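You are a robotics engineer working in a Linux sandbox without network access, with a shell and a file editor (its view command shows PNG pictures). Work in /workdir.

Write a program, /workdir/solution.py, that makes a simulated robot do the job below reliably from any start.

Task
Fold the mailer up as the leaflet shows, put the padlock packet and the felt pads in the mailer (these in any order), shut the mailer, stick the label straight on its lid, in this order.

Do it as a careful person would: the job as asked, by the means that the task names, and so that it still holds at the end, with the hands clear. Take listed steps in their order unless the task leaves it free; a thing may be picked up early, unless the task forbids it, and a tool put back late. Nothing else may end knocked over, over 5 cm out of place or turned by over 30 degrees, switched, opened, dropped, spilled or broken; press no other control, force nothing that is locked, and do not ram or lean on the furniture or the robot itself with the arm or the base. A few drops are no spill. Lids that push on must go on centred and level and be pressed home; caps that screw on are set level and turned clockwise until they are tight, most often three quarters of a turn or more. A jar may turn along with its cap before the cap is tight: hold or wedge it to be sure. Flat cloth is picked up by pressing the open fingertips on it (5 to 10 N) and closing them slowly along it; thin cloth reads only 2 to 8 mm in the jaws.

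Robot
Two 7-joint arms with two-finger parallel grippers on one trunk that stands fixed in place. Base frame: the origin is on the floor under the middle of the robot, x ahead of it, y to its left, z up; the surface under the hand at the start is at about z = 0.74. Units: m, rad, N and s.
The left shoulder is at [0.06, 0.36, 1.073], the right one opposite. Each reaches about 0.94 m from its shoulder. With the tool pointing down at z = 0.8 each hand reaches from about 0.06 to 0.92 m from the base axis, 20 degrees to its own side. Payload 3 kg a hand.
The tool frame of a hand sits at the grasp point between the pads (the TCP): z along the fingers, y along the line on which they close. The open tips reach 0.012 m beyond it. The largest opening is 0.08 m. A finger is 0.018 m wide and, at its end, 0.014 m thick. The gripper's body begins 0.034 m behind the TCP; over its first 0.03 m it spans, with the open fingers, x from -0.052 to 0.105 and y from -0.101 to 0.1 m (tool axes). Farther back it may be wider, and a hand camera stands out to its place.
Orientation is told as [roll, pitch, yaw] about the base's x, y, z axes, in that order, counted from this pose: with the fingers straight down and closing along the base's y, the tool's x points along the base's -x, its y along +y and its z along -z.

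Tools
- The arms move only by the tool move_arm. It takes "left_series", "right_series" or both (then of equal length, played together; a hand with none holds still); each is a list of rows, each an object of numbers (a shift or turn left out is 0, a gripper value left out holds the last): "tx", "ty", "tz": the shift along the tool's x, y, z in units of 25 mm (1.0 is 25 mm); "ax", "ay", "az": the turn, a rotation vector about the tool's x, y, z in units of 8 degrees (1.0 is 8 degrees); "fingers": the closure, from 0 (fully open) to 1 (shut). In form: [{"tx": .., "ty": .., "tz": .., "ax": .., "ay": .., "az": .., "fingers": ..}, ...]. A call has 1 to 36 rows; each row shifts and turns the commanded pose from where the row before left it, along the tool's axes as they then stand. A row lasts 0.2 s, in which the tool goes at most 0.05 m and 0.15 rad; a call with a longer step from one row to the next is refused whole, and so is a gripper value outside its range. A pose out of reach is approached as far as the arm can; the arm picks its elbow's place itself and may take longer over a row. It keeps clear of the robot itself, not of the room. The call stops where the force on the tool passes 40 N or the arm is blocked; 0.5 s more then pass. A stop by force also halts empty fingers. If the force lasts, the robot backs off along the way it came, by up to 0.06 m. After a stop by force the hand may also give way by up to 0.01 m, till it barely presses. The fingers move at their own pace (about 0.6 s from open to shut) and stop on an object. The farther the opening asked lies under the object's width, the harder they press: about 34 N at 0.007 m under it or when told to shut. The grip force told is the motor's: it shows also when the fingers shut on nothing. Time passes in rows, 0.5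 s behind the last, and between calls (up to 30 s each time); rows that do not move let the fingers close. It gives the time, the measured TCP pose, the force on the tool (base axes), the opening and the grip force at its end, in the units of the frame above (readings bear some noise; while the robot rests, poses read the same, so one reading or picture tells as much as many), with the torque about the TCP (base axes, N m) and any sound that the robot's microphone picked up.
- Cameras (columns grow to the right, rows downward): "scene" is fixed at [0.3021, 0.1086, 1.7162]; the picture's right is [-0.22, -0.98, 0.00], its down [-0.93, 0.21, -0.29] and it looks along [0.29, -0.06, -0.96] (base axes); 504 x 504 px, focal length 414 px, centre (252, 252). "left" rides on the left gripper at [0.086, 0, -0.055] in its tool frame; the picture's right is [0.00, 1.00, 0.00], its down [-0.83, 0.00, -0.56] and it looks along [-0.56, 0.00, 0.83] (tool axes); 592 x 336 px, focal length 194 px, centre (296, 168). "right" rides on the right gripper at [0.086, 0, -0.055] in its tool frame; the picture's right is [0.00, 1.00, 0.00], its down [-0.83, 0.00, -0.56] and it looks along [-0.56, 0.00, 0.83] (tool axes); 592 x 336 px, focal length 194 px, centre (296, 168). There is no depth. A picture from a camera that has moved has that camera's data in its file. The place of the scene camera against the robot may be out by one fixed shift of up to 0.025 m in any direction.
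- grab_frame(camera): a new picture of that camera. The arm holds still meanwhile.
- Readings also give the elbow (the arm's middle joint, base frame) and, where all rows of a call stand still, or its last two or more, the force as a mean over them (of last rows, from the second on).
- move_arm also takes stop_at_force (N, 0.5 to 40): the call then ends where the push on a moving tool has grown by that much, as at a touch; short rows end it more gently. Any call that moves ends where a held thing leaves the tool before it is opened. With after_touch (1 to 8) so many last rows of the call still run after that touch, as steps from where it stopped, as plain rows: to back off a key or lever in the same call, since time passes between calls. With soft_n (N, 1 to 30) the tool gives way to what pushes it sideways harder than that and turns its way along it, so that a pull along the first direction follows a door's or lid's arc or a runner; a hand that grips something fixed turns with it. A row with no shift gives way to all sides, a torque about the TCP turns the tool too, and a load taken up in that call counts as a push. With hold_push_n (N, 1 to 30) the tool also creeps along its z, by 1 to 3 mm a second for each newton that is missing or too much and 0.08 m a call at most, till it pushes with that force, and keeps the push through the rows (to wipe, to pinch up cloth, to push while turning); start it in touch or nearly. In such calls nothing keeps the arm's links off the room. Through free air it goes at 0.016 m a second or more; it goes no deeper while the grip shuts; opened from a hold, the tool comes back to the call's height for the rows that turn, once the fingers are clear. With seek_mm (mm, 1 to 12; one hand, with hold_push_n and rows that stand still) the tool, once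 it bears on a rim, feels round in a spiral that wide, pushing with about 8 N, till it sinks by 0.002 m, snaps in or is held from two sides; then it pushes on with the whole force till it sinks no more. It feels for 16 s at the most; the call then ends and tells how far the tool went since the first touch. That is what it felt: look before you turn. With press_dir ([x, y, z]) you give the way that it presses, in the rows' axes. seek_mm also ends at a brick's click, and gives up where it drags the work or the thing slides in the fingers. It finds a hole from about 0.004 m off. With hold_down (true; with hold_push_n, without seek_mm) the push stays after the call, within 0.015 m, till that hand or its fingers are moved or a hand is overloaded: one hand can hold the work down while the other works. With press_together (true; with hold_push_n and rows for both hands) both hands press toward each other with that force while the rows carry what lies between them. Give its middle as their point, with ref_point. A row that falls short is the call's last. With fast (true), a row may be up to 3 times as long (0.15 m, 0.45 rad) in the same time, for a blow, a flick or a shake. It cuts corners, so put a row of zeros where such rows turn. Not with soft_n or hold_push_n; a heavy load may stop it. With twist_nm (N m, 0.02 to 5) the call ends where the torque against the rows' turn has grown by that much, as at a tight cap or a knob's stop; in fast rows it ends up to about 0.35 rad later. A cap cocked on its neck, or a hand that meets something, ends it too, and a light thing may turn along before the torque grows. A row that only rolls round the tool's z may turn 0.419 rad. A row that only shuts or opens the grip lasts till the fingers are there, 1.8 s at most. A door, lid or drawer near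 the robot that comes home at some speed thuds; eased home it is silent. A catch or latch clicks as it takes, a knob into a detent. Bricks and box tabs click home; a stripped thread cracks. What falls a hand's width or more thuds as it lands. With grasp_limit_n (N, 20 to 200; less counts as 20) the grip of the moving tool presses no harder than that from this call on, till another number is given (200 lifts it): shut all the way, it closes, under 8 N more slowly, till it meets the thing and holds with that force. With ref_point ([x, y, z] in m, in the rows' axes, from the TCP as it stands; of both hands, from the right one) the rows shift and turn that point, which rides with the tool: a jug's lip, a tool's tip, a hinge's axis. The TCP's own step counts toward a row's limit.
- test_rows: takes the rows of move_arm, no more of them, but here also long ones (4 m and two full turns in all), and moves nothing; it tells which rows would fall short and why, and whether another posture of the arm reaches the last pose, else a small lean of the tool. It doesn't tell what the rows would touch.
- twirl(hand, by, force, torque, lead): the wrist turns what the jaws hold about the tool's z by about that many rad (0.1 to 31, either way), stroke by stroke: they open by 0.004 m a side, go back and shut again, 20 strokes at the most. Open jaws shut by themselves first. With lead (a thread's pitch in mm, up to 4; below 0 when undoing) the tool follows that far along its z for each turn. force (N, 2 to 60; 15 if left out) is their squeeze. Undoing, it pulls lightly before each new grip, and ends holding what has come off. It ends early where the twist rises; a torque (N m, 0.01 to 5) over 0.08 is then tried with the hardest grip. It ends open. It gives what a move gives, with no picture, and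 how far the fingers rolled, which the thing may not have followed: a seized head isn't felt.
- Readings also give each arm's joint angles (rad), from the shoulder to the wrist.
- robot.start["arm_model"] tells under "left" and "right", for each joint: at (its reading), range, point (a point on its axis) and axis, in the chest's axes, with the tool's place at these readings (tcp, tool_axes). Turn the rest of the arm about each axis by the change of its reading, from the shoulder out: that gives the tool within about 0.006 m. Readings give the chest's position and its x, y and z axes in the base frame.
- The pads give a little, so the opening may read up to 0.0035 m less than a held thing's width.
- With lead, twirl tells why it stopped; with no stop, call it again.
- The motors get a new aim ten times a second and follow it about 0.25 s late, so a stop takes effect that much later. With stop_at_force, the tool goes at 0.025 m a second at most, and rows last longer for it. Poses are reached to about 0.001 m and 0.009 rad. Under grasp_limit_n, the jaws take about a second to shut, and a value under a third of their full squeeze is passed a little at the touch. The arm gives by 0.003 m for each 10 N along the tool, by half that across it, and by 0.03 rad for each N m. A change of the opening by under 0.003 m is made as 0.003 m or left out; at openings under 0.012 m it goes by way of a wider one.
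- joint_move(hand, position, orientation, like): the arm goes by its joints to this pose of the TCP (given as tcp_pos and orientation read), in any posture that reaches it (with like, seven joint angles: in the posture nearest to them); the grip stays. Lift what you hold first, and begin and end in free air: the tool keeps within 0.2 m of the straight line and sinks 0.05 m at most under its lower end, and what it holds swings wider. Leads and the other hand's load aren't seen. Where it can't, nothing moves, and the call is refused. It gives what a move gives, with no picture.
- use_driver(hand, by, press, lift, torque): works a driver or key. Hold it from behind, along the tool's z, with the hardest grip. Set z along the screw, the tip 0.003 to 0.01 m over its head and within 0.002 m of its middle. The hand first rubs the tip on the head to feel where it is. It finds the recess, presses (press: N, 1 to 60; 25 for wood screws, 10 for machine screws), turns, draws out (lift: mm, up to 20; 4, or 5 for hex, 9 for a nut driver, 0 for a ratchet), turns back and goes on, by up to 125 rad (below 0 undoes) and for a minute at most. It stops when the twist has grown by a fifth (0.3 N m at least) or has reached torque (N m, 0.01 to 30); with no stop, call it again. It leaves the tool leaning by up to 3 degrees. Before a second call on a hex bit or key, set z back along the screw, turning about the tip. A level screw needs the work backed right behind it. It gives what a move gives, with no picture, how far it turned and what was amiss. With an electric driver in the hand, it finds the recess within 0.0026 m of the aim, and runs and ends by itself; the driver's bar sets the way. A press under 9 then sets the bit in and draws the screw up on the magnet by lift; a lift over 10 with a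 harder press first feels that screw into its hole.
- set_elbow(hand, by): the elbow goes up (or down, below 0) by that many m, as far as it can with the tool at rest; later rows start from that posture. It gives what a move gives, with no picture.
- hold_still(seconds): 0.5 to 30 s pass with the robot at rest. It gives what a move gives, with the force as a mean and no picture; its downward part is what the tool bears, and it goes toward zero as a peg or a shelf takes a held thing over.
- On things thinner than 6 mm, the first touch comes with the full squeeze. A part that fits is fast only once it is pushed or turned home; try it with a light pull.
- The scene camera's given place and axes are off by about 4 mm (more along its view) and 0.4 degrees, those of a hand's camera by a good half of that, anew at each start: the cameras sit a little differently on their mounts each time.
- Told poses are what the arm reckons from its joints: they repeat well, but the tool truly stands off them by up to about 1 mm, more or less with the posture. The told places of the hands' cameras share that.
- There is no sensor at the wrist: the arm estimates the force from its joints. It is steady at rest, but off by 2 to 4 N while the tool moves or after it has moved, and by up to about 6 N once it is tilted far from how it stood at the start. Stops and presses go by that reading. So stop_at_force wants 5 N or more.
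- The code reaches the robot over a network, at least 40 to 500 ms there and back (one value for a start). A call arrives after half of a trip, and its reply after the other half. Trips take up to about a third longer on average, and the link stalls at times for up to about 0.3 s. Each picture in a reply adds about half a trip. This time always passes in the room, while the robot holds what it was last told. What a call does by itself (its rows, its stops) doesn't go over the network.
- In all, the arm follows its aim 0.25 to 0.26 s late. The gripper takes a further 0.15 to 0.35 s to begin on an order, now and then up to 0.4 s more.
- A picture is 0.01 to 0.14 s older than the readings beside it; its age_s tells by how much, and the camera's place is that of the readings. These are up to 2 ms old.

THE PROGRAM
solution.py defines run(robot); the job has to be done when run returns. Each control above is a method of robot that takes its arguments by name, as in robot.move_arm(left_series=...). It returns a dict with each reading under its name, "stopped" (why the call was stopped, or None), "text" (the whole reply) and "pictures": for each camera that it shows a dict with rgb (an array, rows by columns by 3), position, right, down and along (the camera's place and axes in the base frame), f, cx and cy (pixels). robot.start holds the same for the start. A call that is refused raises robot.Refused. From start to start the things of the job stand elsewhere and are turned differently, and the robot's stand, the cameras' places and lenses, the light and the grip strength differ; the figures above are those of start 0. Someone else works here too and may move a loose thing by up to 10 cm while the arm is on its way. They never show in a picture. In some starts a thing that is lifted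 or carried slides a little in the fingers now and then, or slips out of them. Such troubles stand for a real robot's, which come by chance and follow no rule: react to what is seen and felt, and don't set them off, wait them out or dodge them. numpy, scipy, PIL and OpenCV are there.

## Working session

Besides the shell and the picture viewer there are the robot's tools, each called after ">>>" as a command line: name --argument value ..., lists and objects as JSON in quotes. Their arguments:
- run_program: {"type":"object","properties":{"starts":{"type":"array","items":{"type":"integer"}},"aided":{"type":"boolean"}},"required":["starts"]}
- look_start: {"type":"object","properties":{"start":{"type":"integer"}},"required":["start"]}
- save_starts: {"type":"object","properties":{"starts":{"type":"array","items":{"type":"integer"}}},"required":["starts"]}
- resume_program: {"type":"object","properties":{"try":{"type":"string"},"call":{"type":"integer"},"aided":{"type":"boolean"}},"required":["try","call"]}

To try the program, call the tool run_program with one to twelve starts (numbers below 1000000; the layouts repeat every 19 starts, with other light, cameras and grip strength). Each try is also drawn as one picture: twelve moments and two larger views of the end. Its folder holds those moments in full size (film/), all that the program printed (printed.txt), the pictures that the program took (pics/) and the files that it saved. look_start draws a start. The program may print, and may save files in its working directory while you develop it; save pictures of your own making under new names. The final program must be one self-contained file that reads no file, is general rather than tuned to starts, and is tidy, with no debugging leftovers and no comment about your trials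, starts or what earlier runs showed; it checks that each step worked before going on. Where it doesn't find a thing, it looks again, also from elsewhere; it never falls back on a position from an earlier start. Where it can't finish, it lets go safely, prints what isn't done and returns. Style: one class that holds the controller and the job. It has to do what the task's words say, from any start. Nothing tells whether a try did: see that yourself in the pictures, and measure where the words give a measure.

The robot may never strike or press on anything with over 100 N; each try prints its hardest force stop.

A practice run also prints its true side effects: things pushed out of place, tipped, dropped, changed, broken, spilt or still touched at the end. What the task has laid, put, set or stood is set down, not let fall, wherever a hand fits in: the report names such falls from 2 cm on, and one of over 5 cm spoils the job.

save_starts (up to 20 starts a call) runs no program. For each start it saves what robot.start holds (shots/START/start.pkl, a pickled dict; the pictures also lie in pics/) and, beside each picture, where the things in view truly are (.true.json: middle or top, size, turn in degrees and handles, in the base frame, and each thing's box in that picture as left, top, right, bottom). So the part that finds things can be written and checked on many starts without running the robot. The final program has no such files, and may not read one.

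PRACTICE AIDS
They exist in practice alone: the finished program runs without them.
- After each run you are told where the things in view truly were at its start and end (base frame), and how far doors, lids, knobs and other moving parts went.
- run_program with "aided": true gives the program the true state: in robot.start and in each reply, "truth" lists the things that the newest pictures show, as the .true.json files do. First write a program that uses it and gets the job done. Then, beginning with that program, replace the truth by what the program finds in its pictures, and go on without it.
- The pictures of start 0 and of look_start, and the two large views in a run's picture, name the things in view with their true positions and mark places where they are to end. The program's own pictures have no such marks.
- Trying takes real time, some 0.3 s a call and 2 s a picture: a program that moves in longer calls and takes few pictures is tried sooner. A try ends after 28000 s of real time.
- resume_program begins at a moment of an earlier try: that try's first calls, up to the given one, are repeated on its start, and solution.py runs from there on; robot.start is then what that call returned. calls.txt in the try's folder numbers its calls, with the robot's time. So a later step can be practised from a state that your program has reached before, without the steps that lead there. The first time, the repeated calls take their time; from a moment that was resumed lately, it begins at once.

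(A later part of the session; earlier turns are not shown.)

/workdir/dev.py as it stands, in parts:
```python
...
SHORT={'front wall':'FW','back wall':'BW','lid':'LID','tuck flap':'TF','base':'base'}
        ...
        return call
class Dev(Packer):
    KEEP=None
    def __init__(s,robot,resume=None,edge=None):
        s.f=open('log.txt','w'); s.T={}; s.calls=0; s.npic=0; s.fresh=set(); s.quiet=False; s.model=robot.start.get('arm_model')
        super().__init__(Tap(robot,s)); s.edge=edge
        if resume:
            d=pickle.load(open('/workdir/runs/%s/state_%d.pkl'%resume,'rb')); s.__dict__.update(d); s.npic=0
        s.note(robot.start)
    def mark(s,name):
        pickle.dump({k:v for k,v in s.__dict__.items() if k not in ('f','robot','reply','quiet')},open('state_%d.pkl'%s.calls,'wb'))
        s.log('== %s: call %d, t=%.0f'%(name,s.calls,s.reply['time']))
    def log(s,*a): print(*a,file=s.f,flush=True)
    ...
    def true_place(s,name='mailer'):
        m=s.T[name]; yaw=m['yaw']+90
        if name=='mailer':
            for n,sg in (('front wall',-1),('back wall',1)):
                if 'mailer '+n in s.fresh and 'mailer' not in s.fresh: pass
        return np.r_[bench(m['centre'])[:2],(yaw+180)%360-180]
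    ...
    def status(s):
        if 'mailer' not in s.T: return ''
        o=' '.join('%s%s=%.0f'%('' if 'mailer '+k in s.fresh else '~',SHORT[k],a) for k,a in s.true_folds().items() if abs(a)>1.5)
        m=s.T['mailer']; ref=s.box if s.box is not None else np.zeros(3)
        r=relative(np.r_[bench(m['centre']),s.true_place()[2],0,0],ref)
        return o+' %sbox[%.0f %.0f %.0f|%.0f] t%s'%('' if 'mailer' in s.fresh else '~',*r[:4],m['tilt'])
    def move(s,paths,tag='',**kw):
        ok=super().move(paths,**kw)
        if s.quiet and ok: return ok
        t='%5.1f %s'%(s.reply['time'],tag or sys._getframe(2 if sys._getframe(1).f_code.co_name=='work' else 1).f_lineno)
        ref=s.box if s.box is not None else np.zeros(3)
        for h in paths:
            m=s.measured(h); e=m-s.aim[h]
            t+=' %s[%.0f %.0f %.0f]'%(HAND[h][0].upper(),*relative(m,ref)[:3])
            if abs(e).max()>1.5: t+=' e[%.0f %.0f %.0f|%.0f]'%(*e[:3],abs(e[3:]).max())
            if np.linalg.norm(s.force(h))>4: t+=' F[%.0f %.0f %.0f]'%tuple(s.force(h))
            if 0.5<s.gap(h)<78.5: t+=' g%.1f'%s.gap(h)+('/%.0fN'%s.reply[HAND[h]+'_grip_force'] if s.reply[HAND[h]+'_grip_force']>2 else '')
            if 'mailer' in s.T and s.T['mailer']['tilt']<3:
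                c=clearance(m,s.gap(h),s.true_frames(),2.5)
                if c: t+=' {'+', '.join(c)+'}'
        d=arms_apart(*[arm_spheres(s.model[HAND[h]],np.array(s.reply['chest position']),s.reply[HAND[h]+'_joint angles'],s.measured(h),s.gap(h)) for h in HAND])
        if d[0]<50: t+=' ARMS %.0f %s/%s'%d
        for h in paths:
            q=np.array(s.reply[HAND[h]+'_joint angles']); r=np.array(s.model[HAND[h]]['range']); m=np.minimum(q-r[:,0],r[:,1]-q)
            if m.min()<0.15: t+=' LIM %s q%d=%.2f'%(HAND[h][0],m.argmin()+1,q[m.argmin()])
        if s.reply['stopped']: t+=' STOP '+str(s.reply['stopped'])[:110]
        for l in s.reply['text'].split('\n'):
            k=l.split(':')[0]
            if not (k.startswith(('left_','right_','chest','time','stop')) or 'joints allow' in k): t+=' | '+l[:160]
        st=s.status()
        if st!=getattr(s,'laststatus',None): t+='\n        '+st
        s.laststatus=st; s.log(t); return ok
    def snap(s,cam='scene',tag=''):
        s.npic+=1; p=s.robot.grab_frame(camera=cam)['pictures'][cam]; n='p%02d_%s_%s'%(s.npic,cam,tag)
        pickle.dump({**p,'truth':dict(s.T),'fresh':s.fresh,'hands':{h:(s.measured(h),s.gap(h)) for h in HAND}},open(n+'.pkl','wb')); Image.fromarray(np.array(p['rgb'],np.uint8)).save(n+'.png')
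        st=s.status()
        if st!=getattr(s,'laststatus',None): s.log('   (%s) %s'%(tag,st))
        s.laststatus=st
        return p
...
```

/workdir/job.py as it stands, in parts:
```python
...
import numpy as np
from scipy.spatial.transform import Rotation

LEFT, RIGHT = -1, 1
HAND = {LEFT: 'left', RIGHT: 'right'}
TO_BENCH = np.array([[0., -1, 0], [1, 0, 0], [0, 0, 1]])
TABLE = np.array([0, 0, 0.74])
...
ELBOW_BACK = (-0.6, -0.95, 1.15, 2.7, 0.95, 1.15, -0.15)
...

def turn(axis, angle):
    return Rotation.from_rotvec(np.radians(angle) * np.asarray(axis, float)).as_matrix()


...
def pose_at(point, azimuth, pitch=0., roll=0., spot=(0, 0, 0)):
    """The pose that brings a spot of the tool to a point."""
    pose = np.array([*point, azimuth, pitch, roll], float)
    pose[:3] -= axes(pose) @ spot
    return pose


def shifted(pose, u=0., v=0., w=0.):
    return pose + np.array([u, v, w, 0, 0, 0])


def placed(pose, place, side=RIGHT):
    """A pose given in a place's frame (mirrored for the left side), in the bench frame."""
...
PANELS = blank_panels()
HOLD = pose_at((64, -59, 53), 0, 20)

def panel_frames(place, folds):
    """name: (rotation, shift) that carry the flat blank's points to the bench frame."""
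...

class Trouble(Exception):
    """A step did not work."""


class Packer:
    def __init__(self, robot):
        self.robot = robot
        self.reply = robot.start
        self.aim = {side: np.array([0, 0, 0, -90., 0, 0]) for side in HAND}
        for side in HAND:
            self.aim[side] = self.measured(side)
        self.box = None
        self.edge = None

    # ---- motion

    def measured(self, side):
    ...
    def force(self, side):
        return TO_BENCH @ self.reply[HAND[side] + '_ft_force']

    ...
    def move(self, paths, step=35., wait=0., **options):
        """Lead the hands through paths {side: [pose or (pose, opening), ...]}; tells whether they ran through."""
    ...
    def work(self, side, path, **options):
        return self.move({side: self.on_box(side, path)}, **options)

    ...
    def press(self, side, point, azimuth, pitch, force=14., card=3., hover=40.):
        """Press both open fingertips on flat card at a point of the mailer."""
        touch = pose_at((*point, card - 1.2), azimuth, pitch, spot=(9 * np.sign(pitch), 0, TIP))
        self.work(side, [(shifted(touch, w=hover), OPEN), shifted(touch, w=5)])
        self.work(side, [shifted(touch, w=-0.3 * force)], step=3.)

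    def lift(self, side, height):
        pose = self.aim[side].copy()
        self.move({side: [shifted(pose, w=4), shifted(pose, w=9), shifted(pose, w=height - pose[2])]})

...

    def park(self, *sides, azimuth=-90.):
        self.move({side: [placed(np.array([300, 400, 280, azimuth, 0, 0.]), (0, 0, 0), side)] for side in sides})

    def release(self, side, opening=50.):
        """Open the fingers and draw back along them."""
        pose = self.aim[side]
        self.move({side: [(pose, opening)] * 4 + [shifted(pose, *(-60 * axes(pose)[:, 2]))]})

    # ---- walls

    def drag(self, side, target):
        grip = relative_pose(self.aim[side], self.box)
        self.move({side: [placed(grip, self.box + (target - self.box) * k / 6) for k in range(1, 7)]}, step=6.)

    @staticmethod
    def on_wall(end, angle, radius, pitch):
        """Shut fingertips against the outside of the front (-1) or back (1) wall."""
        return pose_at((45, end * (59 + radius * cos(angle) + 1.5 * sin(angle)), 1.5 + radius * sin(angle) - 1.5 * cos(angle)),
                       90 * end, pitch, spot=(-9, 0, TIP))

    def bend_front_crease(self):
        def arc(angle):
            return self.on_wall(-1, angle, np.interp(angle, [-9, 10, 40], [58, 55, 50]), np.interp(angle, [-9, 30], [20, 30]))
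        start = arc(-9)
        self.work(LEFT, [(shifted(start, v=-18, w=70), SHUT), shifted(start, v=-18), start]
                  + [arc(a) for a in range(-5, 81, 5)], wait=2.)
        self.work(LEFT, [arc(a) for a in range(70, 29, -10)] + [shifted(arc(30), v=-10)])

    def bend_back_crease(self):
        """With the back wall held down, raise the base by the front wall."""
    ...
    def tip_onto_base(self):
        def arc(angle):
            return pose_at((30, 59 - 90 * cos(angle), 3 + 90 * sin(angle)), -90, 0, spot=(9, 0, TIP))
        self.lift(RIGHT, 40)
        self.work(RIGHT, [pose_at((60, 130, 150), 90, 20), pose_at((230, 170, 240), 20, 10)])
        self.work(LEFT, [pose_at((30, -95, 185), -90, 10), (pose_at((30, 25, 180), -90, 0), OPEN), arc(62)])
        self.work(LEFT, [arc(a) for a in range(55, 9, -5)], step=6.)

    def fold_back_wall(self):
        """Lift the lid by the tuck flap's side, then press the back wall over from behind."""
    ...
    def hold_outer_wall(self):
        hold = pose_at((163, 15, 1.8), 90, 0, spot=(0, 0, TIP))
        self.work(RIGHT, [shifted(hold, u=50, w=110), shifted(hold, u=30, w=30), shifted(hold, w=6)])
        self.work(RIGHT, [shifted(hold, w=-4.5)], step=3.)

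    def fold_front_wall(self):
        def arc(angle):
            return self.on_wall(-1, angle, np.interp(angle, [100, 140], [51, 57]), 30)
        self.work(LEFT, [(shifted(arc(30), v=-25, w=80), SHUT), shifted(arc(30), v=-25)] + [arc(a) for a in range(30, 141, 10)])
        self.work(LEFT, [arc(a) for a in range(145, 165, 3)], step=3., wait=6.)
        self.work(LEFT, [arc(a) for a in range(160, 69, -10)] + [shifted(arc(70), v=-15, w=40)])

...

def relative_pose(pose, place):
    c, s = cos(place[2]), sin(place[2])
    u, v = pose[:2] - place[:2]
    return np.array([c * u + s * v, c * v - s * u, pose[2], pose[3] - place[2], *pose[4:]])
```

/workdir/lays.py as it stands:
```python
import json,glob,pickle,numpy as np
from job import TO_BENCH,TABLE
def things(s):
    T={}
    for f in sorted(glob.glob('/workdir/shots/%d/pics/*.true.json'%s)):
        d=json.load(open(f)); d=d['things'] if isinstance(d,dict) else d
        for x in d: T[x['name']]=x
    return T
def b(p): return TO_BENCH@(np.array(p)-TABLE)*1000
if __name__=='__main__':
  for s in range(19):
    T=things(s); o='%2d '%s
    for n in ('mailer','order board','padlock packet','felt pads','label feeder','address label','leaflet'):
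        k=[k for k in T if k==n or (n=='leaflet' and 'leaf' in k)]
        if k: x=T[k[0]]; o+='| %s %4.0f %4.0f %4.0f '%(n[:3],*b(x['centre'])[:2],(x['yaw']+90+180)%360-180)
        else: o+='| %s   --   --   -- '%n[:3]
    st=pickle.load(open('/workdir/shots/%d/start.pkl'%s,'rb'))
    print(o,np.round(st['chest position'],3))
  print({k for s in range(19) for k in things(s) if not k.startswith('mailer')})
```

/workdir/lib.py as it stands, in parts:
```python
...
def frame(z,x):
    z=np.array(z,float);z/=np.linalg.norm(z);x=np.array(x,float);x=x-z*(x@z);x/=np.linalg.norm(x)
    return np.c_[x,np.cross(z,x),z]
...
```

```bash
cd /workdir; python3 - <<'EOF'
s=open('job.py').read()
s=s.replace("from scipy.spatial.transform import Rotation\n","from scipy.optimize import minimize\nfrom scipy.spatial.transform import Rotation\n")
a=s.index('def relative_pose'); rp=s[a:]; s=s[:a].rstrip()+'\n'
a=s.index('class Trouble')
s=s[:a]+rp.rstrip()+'''


# ---- pictures

def bench(point):
    return TO_BENCH @ (np.asarray(point) - TABLE) * 1000


def project(picture, points):
    """Column and row of bench points."""
    local = (points - bench(picture['position'])) @ TO_BENCH @ np.c_[picture['right'], picture['down'], picture['along']]
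    return picture['f'] * local[..., :2] / np.maximum(local[..., 2:], 10) + (picture['cx'] - 0.5, picture['cy'] - 0.5)


def on_level(picture, height):
    """The (u, v) that each pixel sees at a height."""
    rows, columns = np.indices(picture['rgb'].shape[:2]) + 0.5
    rays = np.dstack([(columns - picture['cx']) / picture['f'], (rows - picture['cy']) / picture['f'], np.ones(rows.shape)])
    rays = rays @ np.array([picture['right'], picture['down'], picture['along']]) @ TO_BENCH.T
    eye = bench(picture['position'])
    return eye[:2] + rays[..., :2] * (height - eye[2]) / np.minimum(rays[..., 2:], -1e-3)


def tints(picture):
    """Per pixel: red over blue and green over both, as logarithms counted from the grey table, and brightness."""
    red, green, blue = np.log(np.moveaxis(picture['rgb'], 2, 0).astype(np.float32) + 4)
    warm = cv2.GaussianBlur(red - blue, (0, 0), 0.7)
    counts, levels = np.histogram(warm, np.arange(-0.3, 0.43, 0.02))
    grey = abs(warm - levels[np.convolve(counts, (1, 2, 3, 2, 1), 'same').argmax()]) < 0.06
    layers = warm, cv2.GaussianBlur(green - (red + blue) / 2, (0, 0), 0.7), green
    return [layer - np.median(layer[grey]) for layer in layers]


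def table_edge(pictures):
    """The v where the grey top begins."""
    levels = np.arange(150, 451, 2.)
    votes = np.zeros(len(levels))
    for picture in pictures:
        warm, _, light = tints(picture)
        grey = ((abs(warm) < 0.17) & (light > -0.8)).astype(np.float32)
        grid = project(picture, np.dstack(np.broadcast_arrays(np.arange(-450, 451, 4.), levels[:, None], 0)))
        top = cv2.remap(grey, grid.astype(np.float32), None, cv2.INTER_LINEAR, borderValue=np.nan)
        for k in range(1, 5):
            votes[k:-k] += np.nansum(top[2 * k:] - top[:-2 * k], axis=1)
    return levels[votes.argmax()]


def card_evidence(picture, edge):
    """Per pixel: 1 for brown card, -1 for grey table, 0 for anything else and beyond the table."""
    warm, green, light = tints(picture)
    evidence = np.clip((warm - 0.23) / 0.15, -1, 1)
    evidence[(warm > 0.85) | (warm < -0.15) | (abs(green) > 0.13) | ((light < -0.7) & (evidence < 0))] = 0
    evidence[on_level(picture, 0)[..., 1] < edge + 6] = 0
    return evidence


def silhouette(picture, place, folds):
    mask = np.zeros(picture['rgb'].shape[:2], np.uint8)
    for name, (rotation, shift) in panel_frames(place, folds).items():
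        corners = project(picture, SLABS[name] @ rotation.T + shift)
        cv2.fillConvexPoly(mask, cv2.convexHull(np.int32(corners * 16)), 1, shift=4)
    return mask


def fit_mailer(pictures, edge, place, folds, free=(), reach=0.):
    """The place and the free folds that explain the card seen best, and the share of the outline that is card."""
    evidence = [card_evidence(picture, edge) for picture in pictures]

    def masks(guess):
        return [silhouette(picture, guess[:3], {**folds, **dict(zip(free, guess[3:]))}) for picture in pictures]

    def misfit(guess):
        return -sum(cv2.sumElems(cv2.copyTo(seen, mask))[0] for seen, mask in zip(evidence, masks(guess)))

    best = np.r_[place, [folds[name] for name in free]].astype(float)
    if reach:
        steps = np.arange(-reach, reach + 1, 50.)
        best = min((best + np.r_[u, v, yaw, np.zeros(len(free))] for u in steps for v in steps for yaw in (-24, 0, 24)), key=misfit)
    for size in (16., 6., 2.):
        simplex = best + np.r_[[np.zeros(len(best))], size * np.diag([1, 1, 0.4] + [0.7] * len(free))]
        best = minimize(misfit, best, method='Nelder-Mead', options={'initial_simplex': simplex, 'xatol': 0.05 * size, 'fatol': 1e9}).x
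    inside = np.concatenate([seen[mask > 0] for seen, mask in zip(evidence, masks(best))])
    return best[:3], dict(zip(free, best[3:])), (inside > 0).sum() / max((inside != 0).sum(), 2000)


'''+s[a:]
s=s.replace("HOLD = pose_at(","SLABS = {name: np.array([(*corner, w) for corner in panel[3] for w in (0, 3)]) for name, panel in PANELS.items()}\nHOLD = pose_at(")
s=s.replace('''def turn(axis, angle):
    return Rotation.from_rotvec(np.radians(angle) * np.asarray(axis, float)).as_matrix()''','''def turn(axis, angle):
    return cv2.Rodrigues(np.radians(angle) * np.asarray(axis, float))[0]''')
open('job.py','w').write(s)
EOF
cat > t6.py <<'EOF'
from lays import *
from job import *
import time
for s in range(0,19):
    T=things(s); S=pickle.load(open('shots/%d/start.pkl'%s,'rb')); m=T['mailer']; pl=np.r_[b(m['centre'])[:2],m['yaw']+90]
    P=S['pictures']; e=table_edge([P['scene']]); o='%2d edge %3.0f (hands %3.0f) '%(s,e,table_edge([P['left'],P['right']]))
    for pics in ([P['scene']],[P['left'],P['right']]):
        t=time.time(); f,_,q=fit_mailer(pics,e,(0,e+150,0),{},reach=100); o+='| %5.1f %5.1f %4.1f q%.2f %.1fs '%(*(f-pl),q,time.time()-t)
    print(o)
EOF
python3 t6.py
```

```text
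 0 edge 354 (hands 360) | -17.3  -3.8 -0.6 q0.99 0.4s |  -1.8  -0.8  0.1 q0.99 0.5s 
 1 edge 278 (hands 438) |  -1.1  19.3  0.8 q0.95 0.2s |  -1.7  -0.0  0.5 q0.98 0.4s 
 2 edge 366 (hands 360) |   4.2   6.2  0.1 q0.98 0.2s |   0.3  -0.4  0.1 q0.99 0.5s 
 3 edge 288 (hands 418) |  -7.7 -21.4 -0.2 q0.81 0.2s |  -2.3  -1.6 -0.0 q0.98 0.4s 
 4 edge 308 (hands 422) |  16.5  -0.0 -0.4 q0.98 0.2s |  -1.0  -3.4 -0.3 q0.99 0.4s 
 5 edge 244 (hands 442) |  -2.5 -14.3 -0.2 q0.99 0.2s |   1.7   0.4 -0.4 q0.98 0.5s 
 6 edge 188 (hands 372) |  -4.7  14.8 -0.5 q0.99 0.2s |   1.1  -0.9 -0.1 q0.99 0.4s 
 7 edge 300 (hands 150) | -22.0  -6.8 -0.1 q0.88 0.2s |   1.5  -0.9 -0.4 q0.99 0.4s 
 8 edge 214 (hands 376) | -20.1   5.8 -0.5 q0.99 0.2s |   0.8  -0.7 -0.3 q0.99 0.5s 
 9 edge 306 (hands 422) |  12.9  -3.8  0.3 q0.93 0.3s |  -0.9  -0.3  0.3 q0.98 0.5s 
10 edge 310 (hands 312) | -13.3   1.8 -0.2 q0.98 0.2s |   0.2  -0.7  0.1 q0.98 0.4s 
11 edge 374 (hands 360) | -17.0  13.7  0.5 q0.98 0.2s |  -0.4  -0.4 -0.1 q0.98 0.4s 
12 edge 300 (hands 430) |  -1.2 -10.9  0.6 q0.95 0.2s |  -1.8   2.2  0.4 q0.96 0.5s 
13 edge 264 (hands 442) |  15.0   5.5  0.4 q0.99 0.2s |  -0.2  -1.1  0.4 q0.98 0.4s 
14 edge 314 (hands 442) | -15.5   4.1 -0.5 q0.97 0.2s |   0.7  -1.8 -0.4 q0.99 0.5s 
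15 edge 242 (hands 150) |  -4.1 -18.6  0.5 q0.97 0.2s |   1.5   1.6  0.7 q0.98 0.4s 
16 edge 306 (hands 434) |   2.2  -6.2 -1.2 q0.69 0.2s |  -2.6   2.0  0.0 q0.98 0.5s 
17 edge 374 (hands 358) | -15.1  15.2  0.1 q0.97 0.2s |  -3.6  -1.7  0.1 q0.99 0.4s 
18 edge 318 (hands 442) | -56.3  10.1 -16.8 q0.86 0.2s |   0.7  -3.7 -0.2 q0.99 0.5s 
```

```bash
cd /workdir; ls runs/033_start14 runs/033_start14/pics | head -30; tail -5 runs/033_start14/calls.txt | cut -c1-200; python3 - <<'EOF'
s=open('job.py').read()
s=s.replace('''def table_edge(pictures):''','''def top_view(layer, picture, height, us, vs):
    """A layer of a picture on a level grid, rows along v; nan where the picture does not reach."""
    grid = project(picture, np.dstack(np.broadcast_arrays(us, vs[:, None], height))).astype(np.float32)
    return cv2.remap(layer.astype(np.float32), grid, None, cv2.INTER_LINEAR, borderValue=np.nan)


def dark_thing(picture, side, height, edge):
    """Points that outline the order board (left) or the label feeder (right)."""
    warm, _, light = tints(picture)
    solid = ((light < -0.55) & (warm < 0.2)) | (warm < -0.4) | (warm > 1.2)
    us, vs = side * np.arange(100, 560, 3.), np.arange(edge + 30, 850, 3.)
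    found = np.uint8((top_view(solid, picture, 0, us, vs) > 0.5) & (top_view(solid, picture, height, us, vs) > 0.5))
    found = cv2.morphologyEx(found, cv2.MORPH_OPEN, np.ones((3, 3)))
    blobs = cv2.findContours(cv2.morphologyEx(found, cv2.MORPH_CLOSE, np.ones((7, 7))), cv2.RETR_EXTERNAL, cv2.CHAIN_APPROX_NONE)[0]
    points = np.concatenate([blob[:, 0] for blob in blobs if cv2.contourArea(blob) > 200] + [np.zeros((0, 2), int)])
    return np.c_[us[points[:, 0]], vs[points[:, 1]]]


def table_edge(pictures):''')
s=s.replace('''        grey = ((abs(warm) < 0.17) & (light > -0.8)).astype(np.float32)
        grid = project(picture, np.dstack(np.broadcast_arrays(np.arange(-450, 451, 4.), levels[:, None], 0)))
        top = cv2.remap(grey, grid.astype(np.float32), None, cv2.INTER_LINEAR, borderValue=np.nan)
''','''        top = top_view((abs(warm) < 0.17) & (light > -0.8), picture, 0, np.arange(-450, 451, 4.), levels)
''')
s=s.replace('''        self.box = None
        self.edge = None
''','''        self.box = None
        self.folds = {}
        self.edge = None
        self.around = {}
''')
s=s.replace('''    def park(self, *sides, azimuth=-90.):
        self.move({side: [placed(np.array([300, 400, 280, azimuth, 0, 0.]), (0, 0, 0), side)] for side in sides})

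''','')
s=s.replace('''    # ---- walls

    def drag(self, side, target):
        grip = relative_pose(self.aim[side], self.box)
        self.move({side: [placed(grip, self.box + (target - self.box) * k / 6) for k in range(1, 7)]}, step=6.)
''','''    def drag(self, side, goal, gain=1.):
        """Slide the mailer, which the hand holds, to a place."""
        grip = relative_pose(self.aim[side], self.box)
        self.move({side: [placed(grip, self.box + (goal - self.box) * gain * k / 8) for k in range(1, 9)]}, step=6.)
        self.box = goal

    # ---- looking

    def picture(self, side):
        return self.robot.grab_frame(camera=HAND[side])['pictures'][HAND[side]]

    def survey(self):
        for side in HAND:
            self.swing(side, (200, 470, 440, -90, -15, 0), place=(0, 0, 0))
        pictures = {side: self.picture(side) for side in HAND}
        self.edge = table_edge(pictures.values())
        self.around = {side: dark_thing(pictures[side], side, height, self.edge) for side, height in ((LEFT, 14), (RIGHT, 72))}
        self.box, _, share = fit_mailer(pictures.values(), self.edge, (0, self.edge + 150, 0), {}, reach=100)

    def look(self, *sides, free=()):
        """Find the mailer again; tells how far it is from where it was expected."""
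        pictures = [self.picture(side) for side in sides]
        place, folds, share = fit_mailer(pictures, self.edge, self.box, self.folds, free)
        moved = np.linalg.norm((place - self.box) * (1, 1, 2))
        self.box = place
        self.folds.update(folds)
        return moved

    def free_place(self, wish, rows, needs):
        """The place near a wish, at one of the given v, where the areas needed are clear of board and feeder.

        needs: {side: [(u as far as, v from, v to), ...]} in the mailer's frame.
        """
        def cost(place):
            clear = 25.
            for side, areas in needs.items():
                u, v = (self.around[side] - place).T
                for extent, front, back in areas:
                    clear = np.min(np.max([side * u - extent, front - v, v - back], axis=0), initial=clear)
            return np.linalg.norm(np.subtract(place, wish)) - 8 * clear
        return np.array([*min(((u, v) for u in range(-160, 161, 10) for v in rows), key=cost), 0.])

    # ---- walls

    def slide_to_edge(self):
        """Square the blank and slide it forward until its front wall overhangs the table."""
        flat = [(232, -60, 60), (150, -122, 122), (142, 122, 235)]
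        goal = self.free_place((40, self.edge), [self.edge + 97], {LEFT: flat, RIGHT: flat})
        self.swing(LEFT, (230, -20, 270, -90, -15, 0), ELBOW_BACK, goal)
        self.press(RIGHT, (0, 40), -90, 0, force=8.)
        self.look(LEFT)
        for _ in range(5):
            self.drag(RIGHT, goal, gain=1.12)
            if self.look(LEFT) < 6:
                break
        self.lift(RIGHT, 60)

    def fold_walls(self):
        self.swing(RIGHT, (100, 40, 150, 90, 10, 0))
        self.press(RIGHT, (30, 15), 90, 28)
        self.look(LEFT)
        self.bend_front_crease()
        self.lift(RIGHT, 30)
        self.press(RIGHT, (45, 95), 90, 28, hover=6.)
        self.bend_back_crease()
        self.tip_onto_base()
        self.folds = {'front wall': 40., 'back wall': 27., 'lid': 0.}
        self.lift(LEFT, 120)
        self.swing(LEFT, (240, 60, 280, 0, -10, 0))
        self.swing(RIGHT, (100, -20, 220, -90, 0, 0), ELBOW_BACK)
        self.look(LEFT, RIGHT, free=('back wall',))
        self.press(RIGHT, (0, -40), -90, 15)
        self.look(LEFT)
        self.fold_back_wall()
        self.folds.update({'back wall': 92., 'lid': -30., 'left back ear': -30., 'right back ear': -30.})
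        self.work(LEFT, [pose_at((330, 130, 220), 0)])
        self.swing(LEFT, (230, -60, 260, -90, -15, 0), ELBOW_BACK)
        rows = np.arange(max(400, self.edge + 90), max(440, self.edge + 120), 10)
        goal = self.free_place((60, 450), rows, {LEFT: [(232, -60, 60)], RIGHT: [(265, -60, 60), (190, 60, 130)]})
        self.move({RIGHT: [shifted(self.aim[RIGHT], w=1.5)]})
        self.drag(RIGHT, goal, gain=1.12)
        self.lift(RIGHT, 150)
        self.swing(RIGHT, (230, 0, 220, 90, 0, 0))
        self.look(LEFT, RIGHT, free=('lid',))
        self.hold_outer_wall()
        self.look(LEFT)
        self.fold_front_wall()
        self.folds.update({'front wall': 92., 'left front ear': -30., 'right front ear': -30.})
''')
open('job.py','w').write(s)

s=open('dev.py').read()
s=s.replace("    def snap(s,","""    def picture(s,side): return s.snap(HAND[side],'L%d'%sys._getframe(1).f_lineno,False)
    def look(s,*a,**k):
        m=super().look(*a,**k); s.log('   look@%d moved %.0f box'%(sys._getframe(1).f_lineno,m),s.box.round(0),'err',(s.box-s.true_place()).round(1),{SHORT[n]:round(s.folds[n]) for n in k.get('free',())},s.status()); s.laststatus=s.status(); return m
    def swing(s,side,*a,**k):
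        super().swing(side,*a,**k)
        if not s.quiet or s.reply['stopped']: s.log('   swing',HAND[side],np.round(s.reply[HAND[side]+'_joint angles'],1),s.reply['stopped'] or '')
    def snap(s,""")
s=s.replace("def snap(s,cam='scene',tag=''):","def snap(s,cam='scene',tag='',say=True):").replace("if st!=getattr(s,'laststatus',None): s.log('   (%s) %s'%(tag,st))\n        s.laststatus=st","if say: s.log('   (%s) %s'%(tag,st)); s.laststatus=st")
s=s.replace("'fresh':s.fresh,","'fresh':s.fresh,'edge':s.edge,'box':s.box,'folds':dict(s.folds),")
s=s.replace("        if s.quiet and ok: return ok\n","""        if s.quiet and ok and max(np.linalg.norm(s.force(h)) for h in HAND)<32: return ok
""")
s=s.replace("class Dev(Packer):","""def traced(cls,*names):
    for n in names:
        def wrap(s,*a,_f=getattr(Packer,n),_n=n,**k):
            r=_f(s,*a,**k); s.mark(_n+(' -> %s'%r if r is not None else '')+' '+s.status()); return r
        setattr(cls,n,wrap)
class Dev(Packer):""")
s+="\ntraced(Dev,'survey','slide_to_edge','bend_front_crease','bend_back_crease','tip_onto_base','fold_back_wall','hold_outer_wall','fold_front_wall','pinch_front_wall','fold_ears','raise_side_wall','roll_inner_wall')\n"
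open('dev.py','w').write(s)
EOF
cat > solution.py <<'EOF'
import sys; sys.path.insert(0,'/workdir')
from dev import *
def run(robot):
    c=Dev(robot); c.quiet=True
    c.survey(); c.log('edge',c.edge,c.box.round(),c.true_place().round(),{k:(v.min(0),v.max(0)) for k,v in c.around.items() if len(v)})
    c.slide_to_edge()
    c.fold_walls()
    c.snap()
EOF
cat > logs <<'EOF'
#!/bin/bash
# logs of the newest run call
N=$(ls /workdir/runs | tail -1 | cut -c1-3); for R in /workdir/runs/${1:-$N}_*; do echo "#### $R"; cut -c1-${2:-260} $R/log.txt; done
EOF
chmod +x logs; python3 -c "import dev"
```

```text
runs/033_start14:
calls.pkl
calls.txt
film
film.png
log.txt
p01_right_.pkl
p01_right_.png
p02_scene_.pkl
p02_scene_.png
pics
printed.txt
solution.py
state_105.pkl

runs/033_start14/pics:
105_scene.json
105_scene.png
136_right.json
136_right.png
137_scene.json
137_scene.png
101 239.9 s move_arm
102 242.2 s move_arm
103 244.6 s move_arm
104 244.8 s grab_frame
105 245.2 s grab_frame
```

>>> run_program --starts '[8,9,11]' --aided true

```text
start 8: the program ran to its end; ended at 151 s after 67 calls; force stops 3, the hardest at 42 N; side effects: order right side is still touched; order right inner is still touched; picture: runs/034_start8/film.png
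truly, at the start (base frame, m): mailer middle [0.366, -0.046, 0.741], turned -103.0 degrees; padlock packet middle [0.405, 0.326, 0.765], turned -123.0 degrees; mailer inside top [0.37, -0.047, 0.743], turned -103.0 degrees; felt pads middle [0.485, 0.266, 0.763], turned -132.0 degrees; address label middle [0.494, -0.343, 0.815], turned -94.0 degrees; mailer right lid wing middle [0.516, -0.195, 0.741], turned to 0.0 degrees (shut 90.0, open 0.0); label feeder middle [0.534, -0.346, 0.777], turned -94.0 degrees; mailer right back ear middle [0.425, -0.185, 0.741], turned to 0.0 degrees (shut 90.0, open 0.0); mailer lid middle [0.541, -0.088, 0.741], turned to -0.0 degrees (shut 90.0, open 0.0); order board middle [0.445, 0.296, 0.747], turned -127.0 degrees; mailer back wall middle [0.454, -0.067, 0.741], turned to -0.0 degrees (shut 90.0, open 0.0); mailer right outer wall middle [0.336, -0.173, 0.741], turned to -0.0 degrees (shut 90.0, open 0.0); mailer tuck flap middle [0.624, -0.107, 0.741], turned to -0.0 degrees (shut 90.0, open 0.0); mailer right wall top middle [0.328, -0.206, 0.741], turned to 0.0 degrees (shut 90.0, open 0.0); mailer right inner wall middle [0.32, -0.24, 0.741], turned to 0.0 degrees (shut 90.0, open 0.0); mailer left inner wall middle [0.412, 0.148, 0.741], turned to 0.0 degrees (shut 90.0, open 0.0)
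truly, at the end (base frame, m): mailer middle [0.362, -0.043, 0.741], turned -103.0 degrees; padlock packet middle [0.405, 0.326, 0.765], turned -123.0 degrees; mailer inside top [0.366, -0.044, 0.743], turned -103.0 degrees; felt pads middle [0.485, 0.266, 0.763], turned -132.0 degrees; address label middle [0.494, -0.343, 0.815], turned -94.0 degrees; mailer right wall top middle [0.326, -0.204, 0.741], turned to -0.0 degrees (shut 90.0, open 0.0); mailer right outer wall middle [0.334, -0.17, 0.741], turned to -0.0 degrees (shut 90.0, open 0.0); mailer right inner wall middle [0.318, -0.237, 0.741], turned to 0.0 degrees (shut 90.0, open 0.0); mailer right back ear middle [0.422, -0.181, 0.742], turned to 0.0 degrees (shut 90.0, open 0.0); mailer front wall middle [0.274, -0.023, 0.742], turned to 0.1 degrees (shut 90.0, open 0.0); mailer right front ear middle [0.248, -0.142, 0.742], turned to 0.0 degrees (shut 90.0, open 0.0); mailer left front ear middle [0.302, 0.095, 0.742], turned to 0.0 degrees (shut 90.0, open 0.0); mailer left outer wall middle [0.391, 0.084, 0.742], turned to 0.0 degrees (shut 90.0, open 0.0); mailer right lid wing middle [0.514, -0.19, 0.742], turned to 0.1 degrees (shut 90.0, open 0.0); mailer back wall middle [0.45, -0.063, 0.741], turned to 0.0 degrees (shut 90.0, open 0.0); mailer left wall top middle [0.398, 0.118, 0.742], turned to -0.0 degrees (shut 90.0, open 0.0)
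truly, parts that move: mailer right lid wing turns from 90 (shut) to 0 (open) degrees: 0 at the start, 0 to 0.1 on the way, 0.1 at the end; mailer right back ear turns from 90 (shut) to 0 (open) degrees: 0 at the start, 0 to 0.1 on the way, 0 at the end; mailer lid turns from 90 (shut) to 0 (open) degrees: -0 at the start, -0 to -0 on the way, 0 at the end; mailer back wall turns from 90 (shut) to 0 (open) degrees: -0 at the start, -0 to -0 on the way, 0 at the end; mailer right outer wall turns from 90 (shut) to 0 (open) degrees: -0 at the start, -0 to -0 on the way, -0 at the end; mailer tuck flap turns from 90 (shut) to 0 (open) degrees: -0 at the start, -0 to -0 on the way, -0 at the end; mailer right wall top turns from 90 (shut) to 0 (open) degrees: 0 at the start, 0 to 0 on the way, -0 at the end; mailer right inner wall turns from 90 (shut) to 0 (open) degrees: 0 at the start, 0 to 0 on the way, 0 at the end

start 9: the program ran to its end; ended at 164 s after 67 calls; force stops 2, the hardest at 40 N; side effects: order right side is still touched; order right inner is still touched; picture: runs/034_start9/film.png
truly, at the start (base frame, m): mailer middle [0.476, -0.071, 0.741], turned -58.0 degrees; padlock packet middle [0.472, 0.295, 0.765], turned -158.0 degrees; mailer inside top [0.479, -0.068, 0.743], turned -58.0 degrees; felt pads middle [0.502, 0.199, 0.763], turned -167.0 degrees; address label middle [0.54, -0.449, 0.815], turned -75.0 degrees; mailer right inner wall middle [0.582, -0.239, 0.741], turned to 0.0 degrees (shut 90.0, open 0.0); mailer right wall top middle [0.564, -0.21, 0.741], turned to 0.0 degrees (shut 90.0, open 0.0); mailer right outer wall middle [0.545, -0.18, 0.741], turned to -0.0 degrees (shut 90.0, open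 0.0); mailer right front ear middle [0.465, -0.221, 0.741], turned to -0.0 degrees (shut 90.0, open 0.0); mailer left lid wing middle [0.569, 0.119, 0.741], turned to 0.0 degrees (shut 90.0, open 0.0); label feeder middle [0.579, -0.438, 0.777], turned -75.0 degrees; mailer tuck flap middle [0.7, 0.071, 0.741], turned to -0.0 degrees (shut 90.0, open 0.0); mailer right back ear middle [0.616, -0.125, 0.741], turned to 0.0 degrees (shut 90.0, open 0.0); order board middle [0.487, 0.247, 0.747], turned -162.0 degrees; mailer lid middle [0.628, 0.025, 0.741], turned to -0.0 degrees (shut 90.0, open 0.0); mailer front wall middle [0.4, -0.119, 0.741], turned to 0.0 degrees (shut 90.0, open 0.0)
truly, at the end (base frame, m): mailer middle [0.401, -0.105, 0.741], turned -75.0 degrees; padlock packet middle [0.472, 0.295, 0.765], turned -158.0 degrees; mailer inside top [0.405, -0.104, 0.743], turned -75.0 degrees; felt pads middle [0.502, 0.199, 0.763], turned -167.0 degrees; address label middle [0.54, -0.449, 0.815], turned -75.0 degrees; mailer right wall top middle [0.444, -0.264, 0.741], turned to 0.1 degrees (shut 90.0, open 0.0); mailer right inner wall middle [0.453, -0.298, 0.741], turned to -0.1 degrees (shut 90.0, open 0.0); mailer right outer wall middle [0.435, -0.231, 0.741], turned to -0.0 degrees (shut 90.0, open 0.0); mailer right back ear middle [0.519, -0.199, 0.742], turned to 0.0 degrees (shut 90.0, open 0.0); mailer front wall middle [0.314, -0.129, 0.742], turned to 0.0 degrees (shut 90.0, open 0.0); mailer left front ear middle [0.283, -0.012, 0.742], turned to 0.1 degrees (shut 90.0, open 0.0); mailer right front ear middle [0.347, -0.246, 0.742], turned to 0.1 degrees (shut 90.0, open 0.0); mailer left outer wall middle [0.367, 0.02, 0.742], turned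 to 0.0 degrees (shut 90.0, open 0.0); mailer right lid wing middle [0.604, -0.164, 0.742], turned to 0.1 degrees (shut 90.0, open 0.0); mailer left wall top middle [0.357, 0.054, 0.742], turned to 0.0 degrees (shut 90.0, open 0.0); mailer back wall middle [0.488, -0.082, 0.741], turned to 0.0 degrees (shut 90.0, open 0.0)
truly, parts that move: mailer right inner wall turns from 90 (shut) to 0 (open) degrees: 0 at the start, -0.1 to 0 on the way, -0.1 at the end; mailer right wall top turns from 90 (shut) to 0 (open) degrees: 0 at the start, 0 to 0.1 on the way, 0.1 at the end; mailer right outer wall turns from 90 (shut) to 0 (open) degrees: -0 at the start, -0 to -0 on the way, -0 at the end; mailer right front ear turns from 90 (shut) to 0 (open) degrees: -0 at the start, -0 to 0.1 on the way, 0.1 at the end; mailer left lid wing turns from 90 (shut) to 0 (open) degrees: 0 at the start, 0 to 0.1 on the way, 0.1 at the end; mailer tuck flap turns from 90 (shut) to 0 (open) degrees: -0 at the start, -0 to -0 on the way, -0 at the end; mailer right back ear turns from 90 (shut) to 0 (open) degrees: 0 at the start, 0 to 0 on the way, 0 at the end; mailer lid turns from 90 (shut) to 0 (open) degrees: -0 at the start, -0 to 0.1 on the way, 0 at the end

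start 11: the program ran to its end; ended at 152 s after 63 calls; force stops 1, the hardest at 40 N; side effects: order right side is still touched; order right inner is still touched; picture: runs/034_start11/film.png
truly, at the start (base frame, m): mailer middle [0.471, -0.02, 0.741], turned -94.0 degrees; padlock packet middle [0.522, 0.407, 0.765], turned -151.0 degrees; mailer inside top [0.475, -0.02, 0.743], turned -94.0 degrees; felt pads middle [0.564, 0.316, 0.763], turned -160.0 degrees; address label middle [0.605, -0.343, 0.815], turned -97.0 degrees; order board middle [0.543, 0.362, 0.747], turned -155.0 degrees; mailer left inner wall middle [0.485, 0.179, 0.741], turned to 0.0 degrees (shut 90.0, open 0.0); mailer left wall top middle [0.483, 0.145, 0.741], turned to 0.0 degrees (shut 90.0, open 0.0); mailer left outer wall middle [0.48, 0.11, 0.741], turned to -0.0 degrees (shut 90.0, open 0.0); mailer left front ear middle [0.39, 0.108, 0.741], turned to -0.0 degrees (shut 90.0, open 0.0); mailer right lid wing middle [0.642, -0.143, 0.741], turned to 0.0 degrees (shut 90.0, open 0.0); mailer right back ear middle [0.551, -0.147, 0.741], turned to 0.0 degrees (shut 90.0, open 0.0); mailer left back ear middle [0.568, 0.095, 0.741], turned to 0.0 degrees (shut 90.0, open 0.0); label feeder middle [0.645, -0.348, 0.777], turned -97.0 degrees; mailer lid middle [0.65, -0.033, 0.741], turned to -0.0 degrees (shut 90.0, open 0.0); mailer back wall middle [0.561, -0.026, 0.741], turned to -0.0 degrees (shut 90.0, open 0.0)
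truly, at the end (base frame, m): mailer middle [0.451, -0.053, 0.741], turned -91.0 degrees; padlock packet middle [0.522, 0.407, 0.765], turned -151.0 degrees; mailer inside top [0.455, -0.053, 0.743], turned -91.0 degrees; felt pads middle [0.564, 0.316, 0.763], turned -160.0 degrees; address label middle [0.605, -0.343, 0.815], turned -97.0 degrees; mailer right wall top middle [0.448, -0.218, 0.741], turned to -0.0 degrees (shut 90.0, open 0.0); mailer right outer wall middle [0.449, -0.183, 0.741], turned to -0.0 degrees (shut 90.0, open 0.0); mailer right inner wall middle [0.447, -0.252, 0.741], turned to 0.0 degrees (shut 90.0, open 0.0); mailer right back ear middle [0.538, -0.176, 0.742], turned to 0.0 degrees (shut 90.0, open 0.0); mailer front wall middle [0.361, -0.051, 0.742], turned to 0.1 degrees (shut 90.0, open 0.0); mailer right front ear middle [0.36, -0.172, 0.742], turned to 0.0 degrees (shut 90.0, open 0.0); mailer left front ear middle [0.364, 0.07, 0.742], turned to 0.0 degrees (shut 90.0, open 0.0); mailer left outer wall middle [0.454, 0.077, 0.742], turned to -0.0 degrees (shut 90.0, open 0.0); mailer right lid wing middle [0.629, -0.166, 0.742], turned to 0.1 degrees (shut 90.0, open 0.0); mailer back wall middle [0.542, -0.054, 0.741], turned to 0.0 degrees (shut 90.0, open 0.0); mailer left wall top middle [0.454, 0.112, 0.742], turned to -0.0 degrees (shut 90.0, open 0.0)
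truly, parts that move: mailer left inner wall turns from 90 (shut) to 0 (open) degrees: 0 at the start, 0 to 0 on the way, -0 at the end; mailer left wall top turns from 90 (shut) to 0 (open) degrees: 0 at the start, 0 to 0 on the way, -0 at the end; mailer left outer wall turns from 90 (shut) to 0 (open) degrees: -0 at the start, -0 to -0 on the way, -0 at the end; mailer left front ear turns from 90 (shut) to 0 (open) degrees: -0 at the start, -0 to -0 on the way, 0 at the end; mailer right lid wing turns from 90 (shut) to 0 (open) degrees: 0 at the start, 0 to 0.1 on the way, 0.1 at the end; mailer right back ear turns from 90 (shut) to 0 (open) degrees: 0 at the start, 0 to 0 on the way, 0 at the end; mailer left back ear turns from 90 (shut) to 0 (open) degrees: 0 at the start, 0 to 0 on the way, 0 at the end; mailer lid turns from 90 (shut) to 0 (open) degrees: -0 at the start, -0 to -0 on the way, -0 at the end
```

```bash
cd /workdir; ./logs 034 230 | grep -v "^ *box\[" | head -90
```

```text
#### /workdir/runs/034_start11
== survey  box[1 2 1|-0] t0: call 4, t=3
edge 360.0 [ 19. 469.  -4.] [ 20. 471.  -4.] {-1: (array([-496.,  459.]), array([-259.,  849.])), 1: (array([283., 597.]), array([493., 849.]))}
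   look@369 moved 7 box [ 18. 475.  -3.] err [-1.2  4.3  1.1] {}  box[1 -4 1|-1] t0
   look@372 moved 13 box [ 30. 461.  -4.] err [-0.3  0.2  0.4] {}  box[0 -0 1|-0] t0
   look@372 moved 7 box [ 35. 459.  -3.] err [0.3 0.2 0.5] {}  box[-0 -0 1|-0] t0
   look@372 moved 5 box [ 38. 458.  -2.] err [ 0.8  1.2 -0.1] {}  box[-1 -1 1|0] t0
== slide_to_edge  box[0 -1 1|0] t0: call 15, t=24
   look@379 moved 1 box [ 38. 458.  -2.] err [-0.2  0.8  0.1] {}  box[0 -1 1|-0] t0
 34.5 418 L[-191 -51 232] STOP stopped in row 4 (right hand): the force on the tool passed its limit at 40 N (the readings are from after the
== bend_front_crease  box[-1 0 1|-0] t0: call 21, t=38
== bend_back_crease  box[-2 0 2|-0] t0: call 27, t=52
== tip_onto_base  box[-1 0 2|-0] t0: call 31, t=64
   look@389 moved 2 box [ 37. 459.  -2.] err [ 0.1  1.3 -0.3] {'BW': -2}  box[-0 -1 2|0] t0
   look@391 moved 1 box [ 37. 460.  -2.] err [ 0.4  1.9 -0.2] {}  box[-0 -2 1|0] t0
== fold_back_wall  box[-1 -2 1|0] t0: call 47, t=110
   look@402 moved 10 box [ 52. 455.  -1.] err [-1.5  3.6 -0.3] {'LID': -104}  box[2 -4 2|0] t0
== hold_outer_wall  box[2 -4 1|0] t0: call 57, t=133
   look@404 moved 3 box [ 49. 454.  -1.] err [-3.6  2.9  0.3] {}  box[4 -3 1|-0] t0
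== fold_front_wall  box[4 -3 1|-0] t0: call 62, t=151
   ()  box[4 -3 1|-0] t0
#### /workdir/runs/034_start8
== survey  box[-1 0 1|0] t0: call 4, t=3
edge 210.0 [ 47. 366. -13.] [ 46. 366. -13.] {-1: (array([-529.,  339.]), array([-202.,  849.])), 1: (array([283., 492.]), array([493., 849.]))}
   look@369 moved 1 box [ 46. 366. -13.] err [ 0.2  0.4 -0.2] {}  box[-0 -0 1|0] t0
 13.3 322 R[1 26 15] {f+/base 0, f-/base 0} STOP stopped in row 5 (right hand): the force on the tool passed its limit at 40 N (the readings are from after the
   look@372 moved 60 box [ 45. 361. -13.] err [0.9 0.6 0.2] {}  box[-1 -1 1|-0] t0
   look@372 moved 60 box [ 45. 361. -13.] err [0.7 0.6 0.1] {}  box[-1 -1 1|-0] t0
   look@372 moved 60 box [ 44. 361. -13.] err [-0.   0.6  0.1] {}  box[0 -1 2|-0] t0
   look@372 moved 57 box [ 45. 358. -13.] err [0.6 0.4 0.4] {}  box[-0 -1 2|-0] t0
 28.2 322 R[56 -147 16] {f-/FW 0, f-/rFE 0} | right hand out of reach, approached as far as the arm can: row 5 (row 5: the arm would meet the robot's body; short by 0.004 m and 0.017 rad)
   look@372 moved 57 box [ 45. 358. -13.] err [0.5 0.1 0.2] {}  box[-0 -0 2|-0] t0
== slide_to_edge  box[-0 -0 2|-0] t0: call 19, t=30
   look@379 moved 1 box [ 45. 358. -13.] err [ 1.  -0.1  0.3] {}  box[-1 -0 1|-0] t0
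 41.4 418 L[-44 -147 15] g9.9 {f+/table 0, f-/table 0} STOP stopped in row 11 (left hand): the force on the tool passed its limit at 42 N (the readings are from after the
== bend_front_crease  box[-1 -0 1|-0] t0: call 25, t=44
 52.5 429 L[-40 5 145] LIM l q2=-1.73 | left hand out of reach, approached as far as the arm can: row 6 (row 6: the arm would meet the robot's body; short by 0.013 m and 0.0 rad)
== bend_back_crease  box[-1 1 2|-0] t0: call 31, t=54
== tip_onto_base  box[-1 1 2|-0] t0: call 35, t=66
   look@389 moved 3 box [ 43. 355. -13.] err [-0.9 -3.5  0.2] {'BW': 0}  box[0 4 2|-0] t0
   look@391 moved 3 box [ 44. 359. -13.] err [-0.2 -0.5  0.2] {}  box[0 1 1|-0] t0
 82.2 450 L[-130 259 69] g10.0 STOP stopped in row 13 (left hand): the force on the tool passed its limit at 40 N (the readings are from after the
== fold_back_wall  box[-1 2 2|-0] t0: call 51, t=110
   look@402 moved 48 box [ 44. 362. -12.] err [0.5 0.2 0.7] {'LID': -101}  box[-0 -0 2|-1] t0
== hold_outer_wall  box[-0 -0 1|-1] t0: call 61, t=133
   look@404 moved 17 box [ 31. 353. -15.] err [-12.5  -9.3  -2.1] {}  box[10 12 1|2] t0
== fold_front_wall  box[10 12 1|2] t0: call 66, t=150
   ()  box[10 12 1|2] t0
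#### /workdir/runs/034_start9
== survey  box[1 0 1|-0] t0: call 4, t=3
edge 308.0 [ 70. 475.  32.] [ 71. 476.  32.] {-1: (array([-535.,  419.]), array([-139.,  848.])), 1: (array([367., 515.]), array([508., 848.]))}
   look@369 moved 6 box [ 71. 481.  33.] err [0.5 5.1 0.5] {}  box[-3 -4 1|-1] t0
   look@372 moved 69 box [100. 443.  27.] err [1.4 3.5 0.4] {}  box[-3 -2 1|-0] t0
   look@372 moved 46 box [107. 416.  22.] err [ 3.4  4.9 -0.4] {}  box[-5 -3 1|0] t0
   look@372 moved 40 box [106. 406.  19.] err [2.6 4.3 0.5] {}  box[-4 -3 1|-1] t0
   look@372 moved 36 box [105. 404.  17.] err [ 1.3  3.7 -0.3] {}  box[-2 -3 1|0] t0
 33.4 322 R[8 -64 15] {f+/base 0, f-/FW 0} STOP stopped in row 7 (right hand): the force on the tool passed its limit at 40 N (the readings are from after the
   look@372 moved 33 box [107. 403.  15.] err [2.1 3.8 0.3] {}  box[-3 -3 1|-0] t0
== slide_to_edge  box[-3 -3 2|-0] t0: call 19, t=36
   look@379 moved 1 box [108. 403.  15.] err [2.7 3.7 0.4] {}  box[-4 -3 1|-0] t0
 49.5 418 L[-171 -8 219] | left hand out of reach, approached as far as the arm can: row 3 (row 3: the arm would meet the other arm; short by 0.014 m and 0.035 rad)
 50.6 420 L[-171 -8 219] | left hand out of reach, approached as far as the arm can: row 1 (row 1: the arm would meet the other arm; short by 0.032 m and 0.087 rad)
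== bend_front_crease  box[-4 -3 1|-0] t0: call 25, t=51
== bend_back_crease  box[-3 -2 2|-0] t0: call 31, t=67
== tip_onto_base  box[-3 -2 2|-0] t0: call 35, t=80
   look@389 moved 9 box [104. 394.  15.] err [-1.1 -5.9  0.3] {'BW': 0}  box[3 5 2|-0] t0
   look@391 moved 10 box [112. 399.  15.] err [ 7.  -1.   0.4] {}  box[-7 3 1|-0] t0
100.5 451 L[-87 58 213] ARMS 48 body/l6 | left hand out of reach, approached as far as the arm can: row 11 (row 11: the arm would meet the other arm; short by 0.003 m and 0.0 rad)
== fold_back_wall  box[-7 3 1|-0] t0: call 51, t=123
131.7 322 R[-9 -36 18] {f+/base 0, f-/base 0} ARMS 15 plate/fore STOP stopped in row 2 (right hand): the force on the tool passed its limit at 40 N (the readings are from after the
   look@402 moved 41 box [109. 405.  15.] err [3.6 3.8 0.3] {'LID': -103}  box[-5 -3 2|-0] t0
== hold_outer_wall  box[-5 -3 1|-0] t0: call 61, t=144
   look@404 moved 14 box [ 97. 397.  15.] err [-8.2 -4.4 -0.4] {}  box[9 2 1|0] t0
== fold_front_wall  box[9 2 1|0] t0: call 66, t=163
   ()  box[9 2 1|0] t0
```

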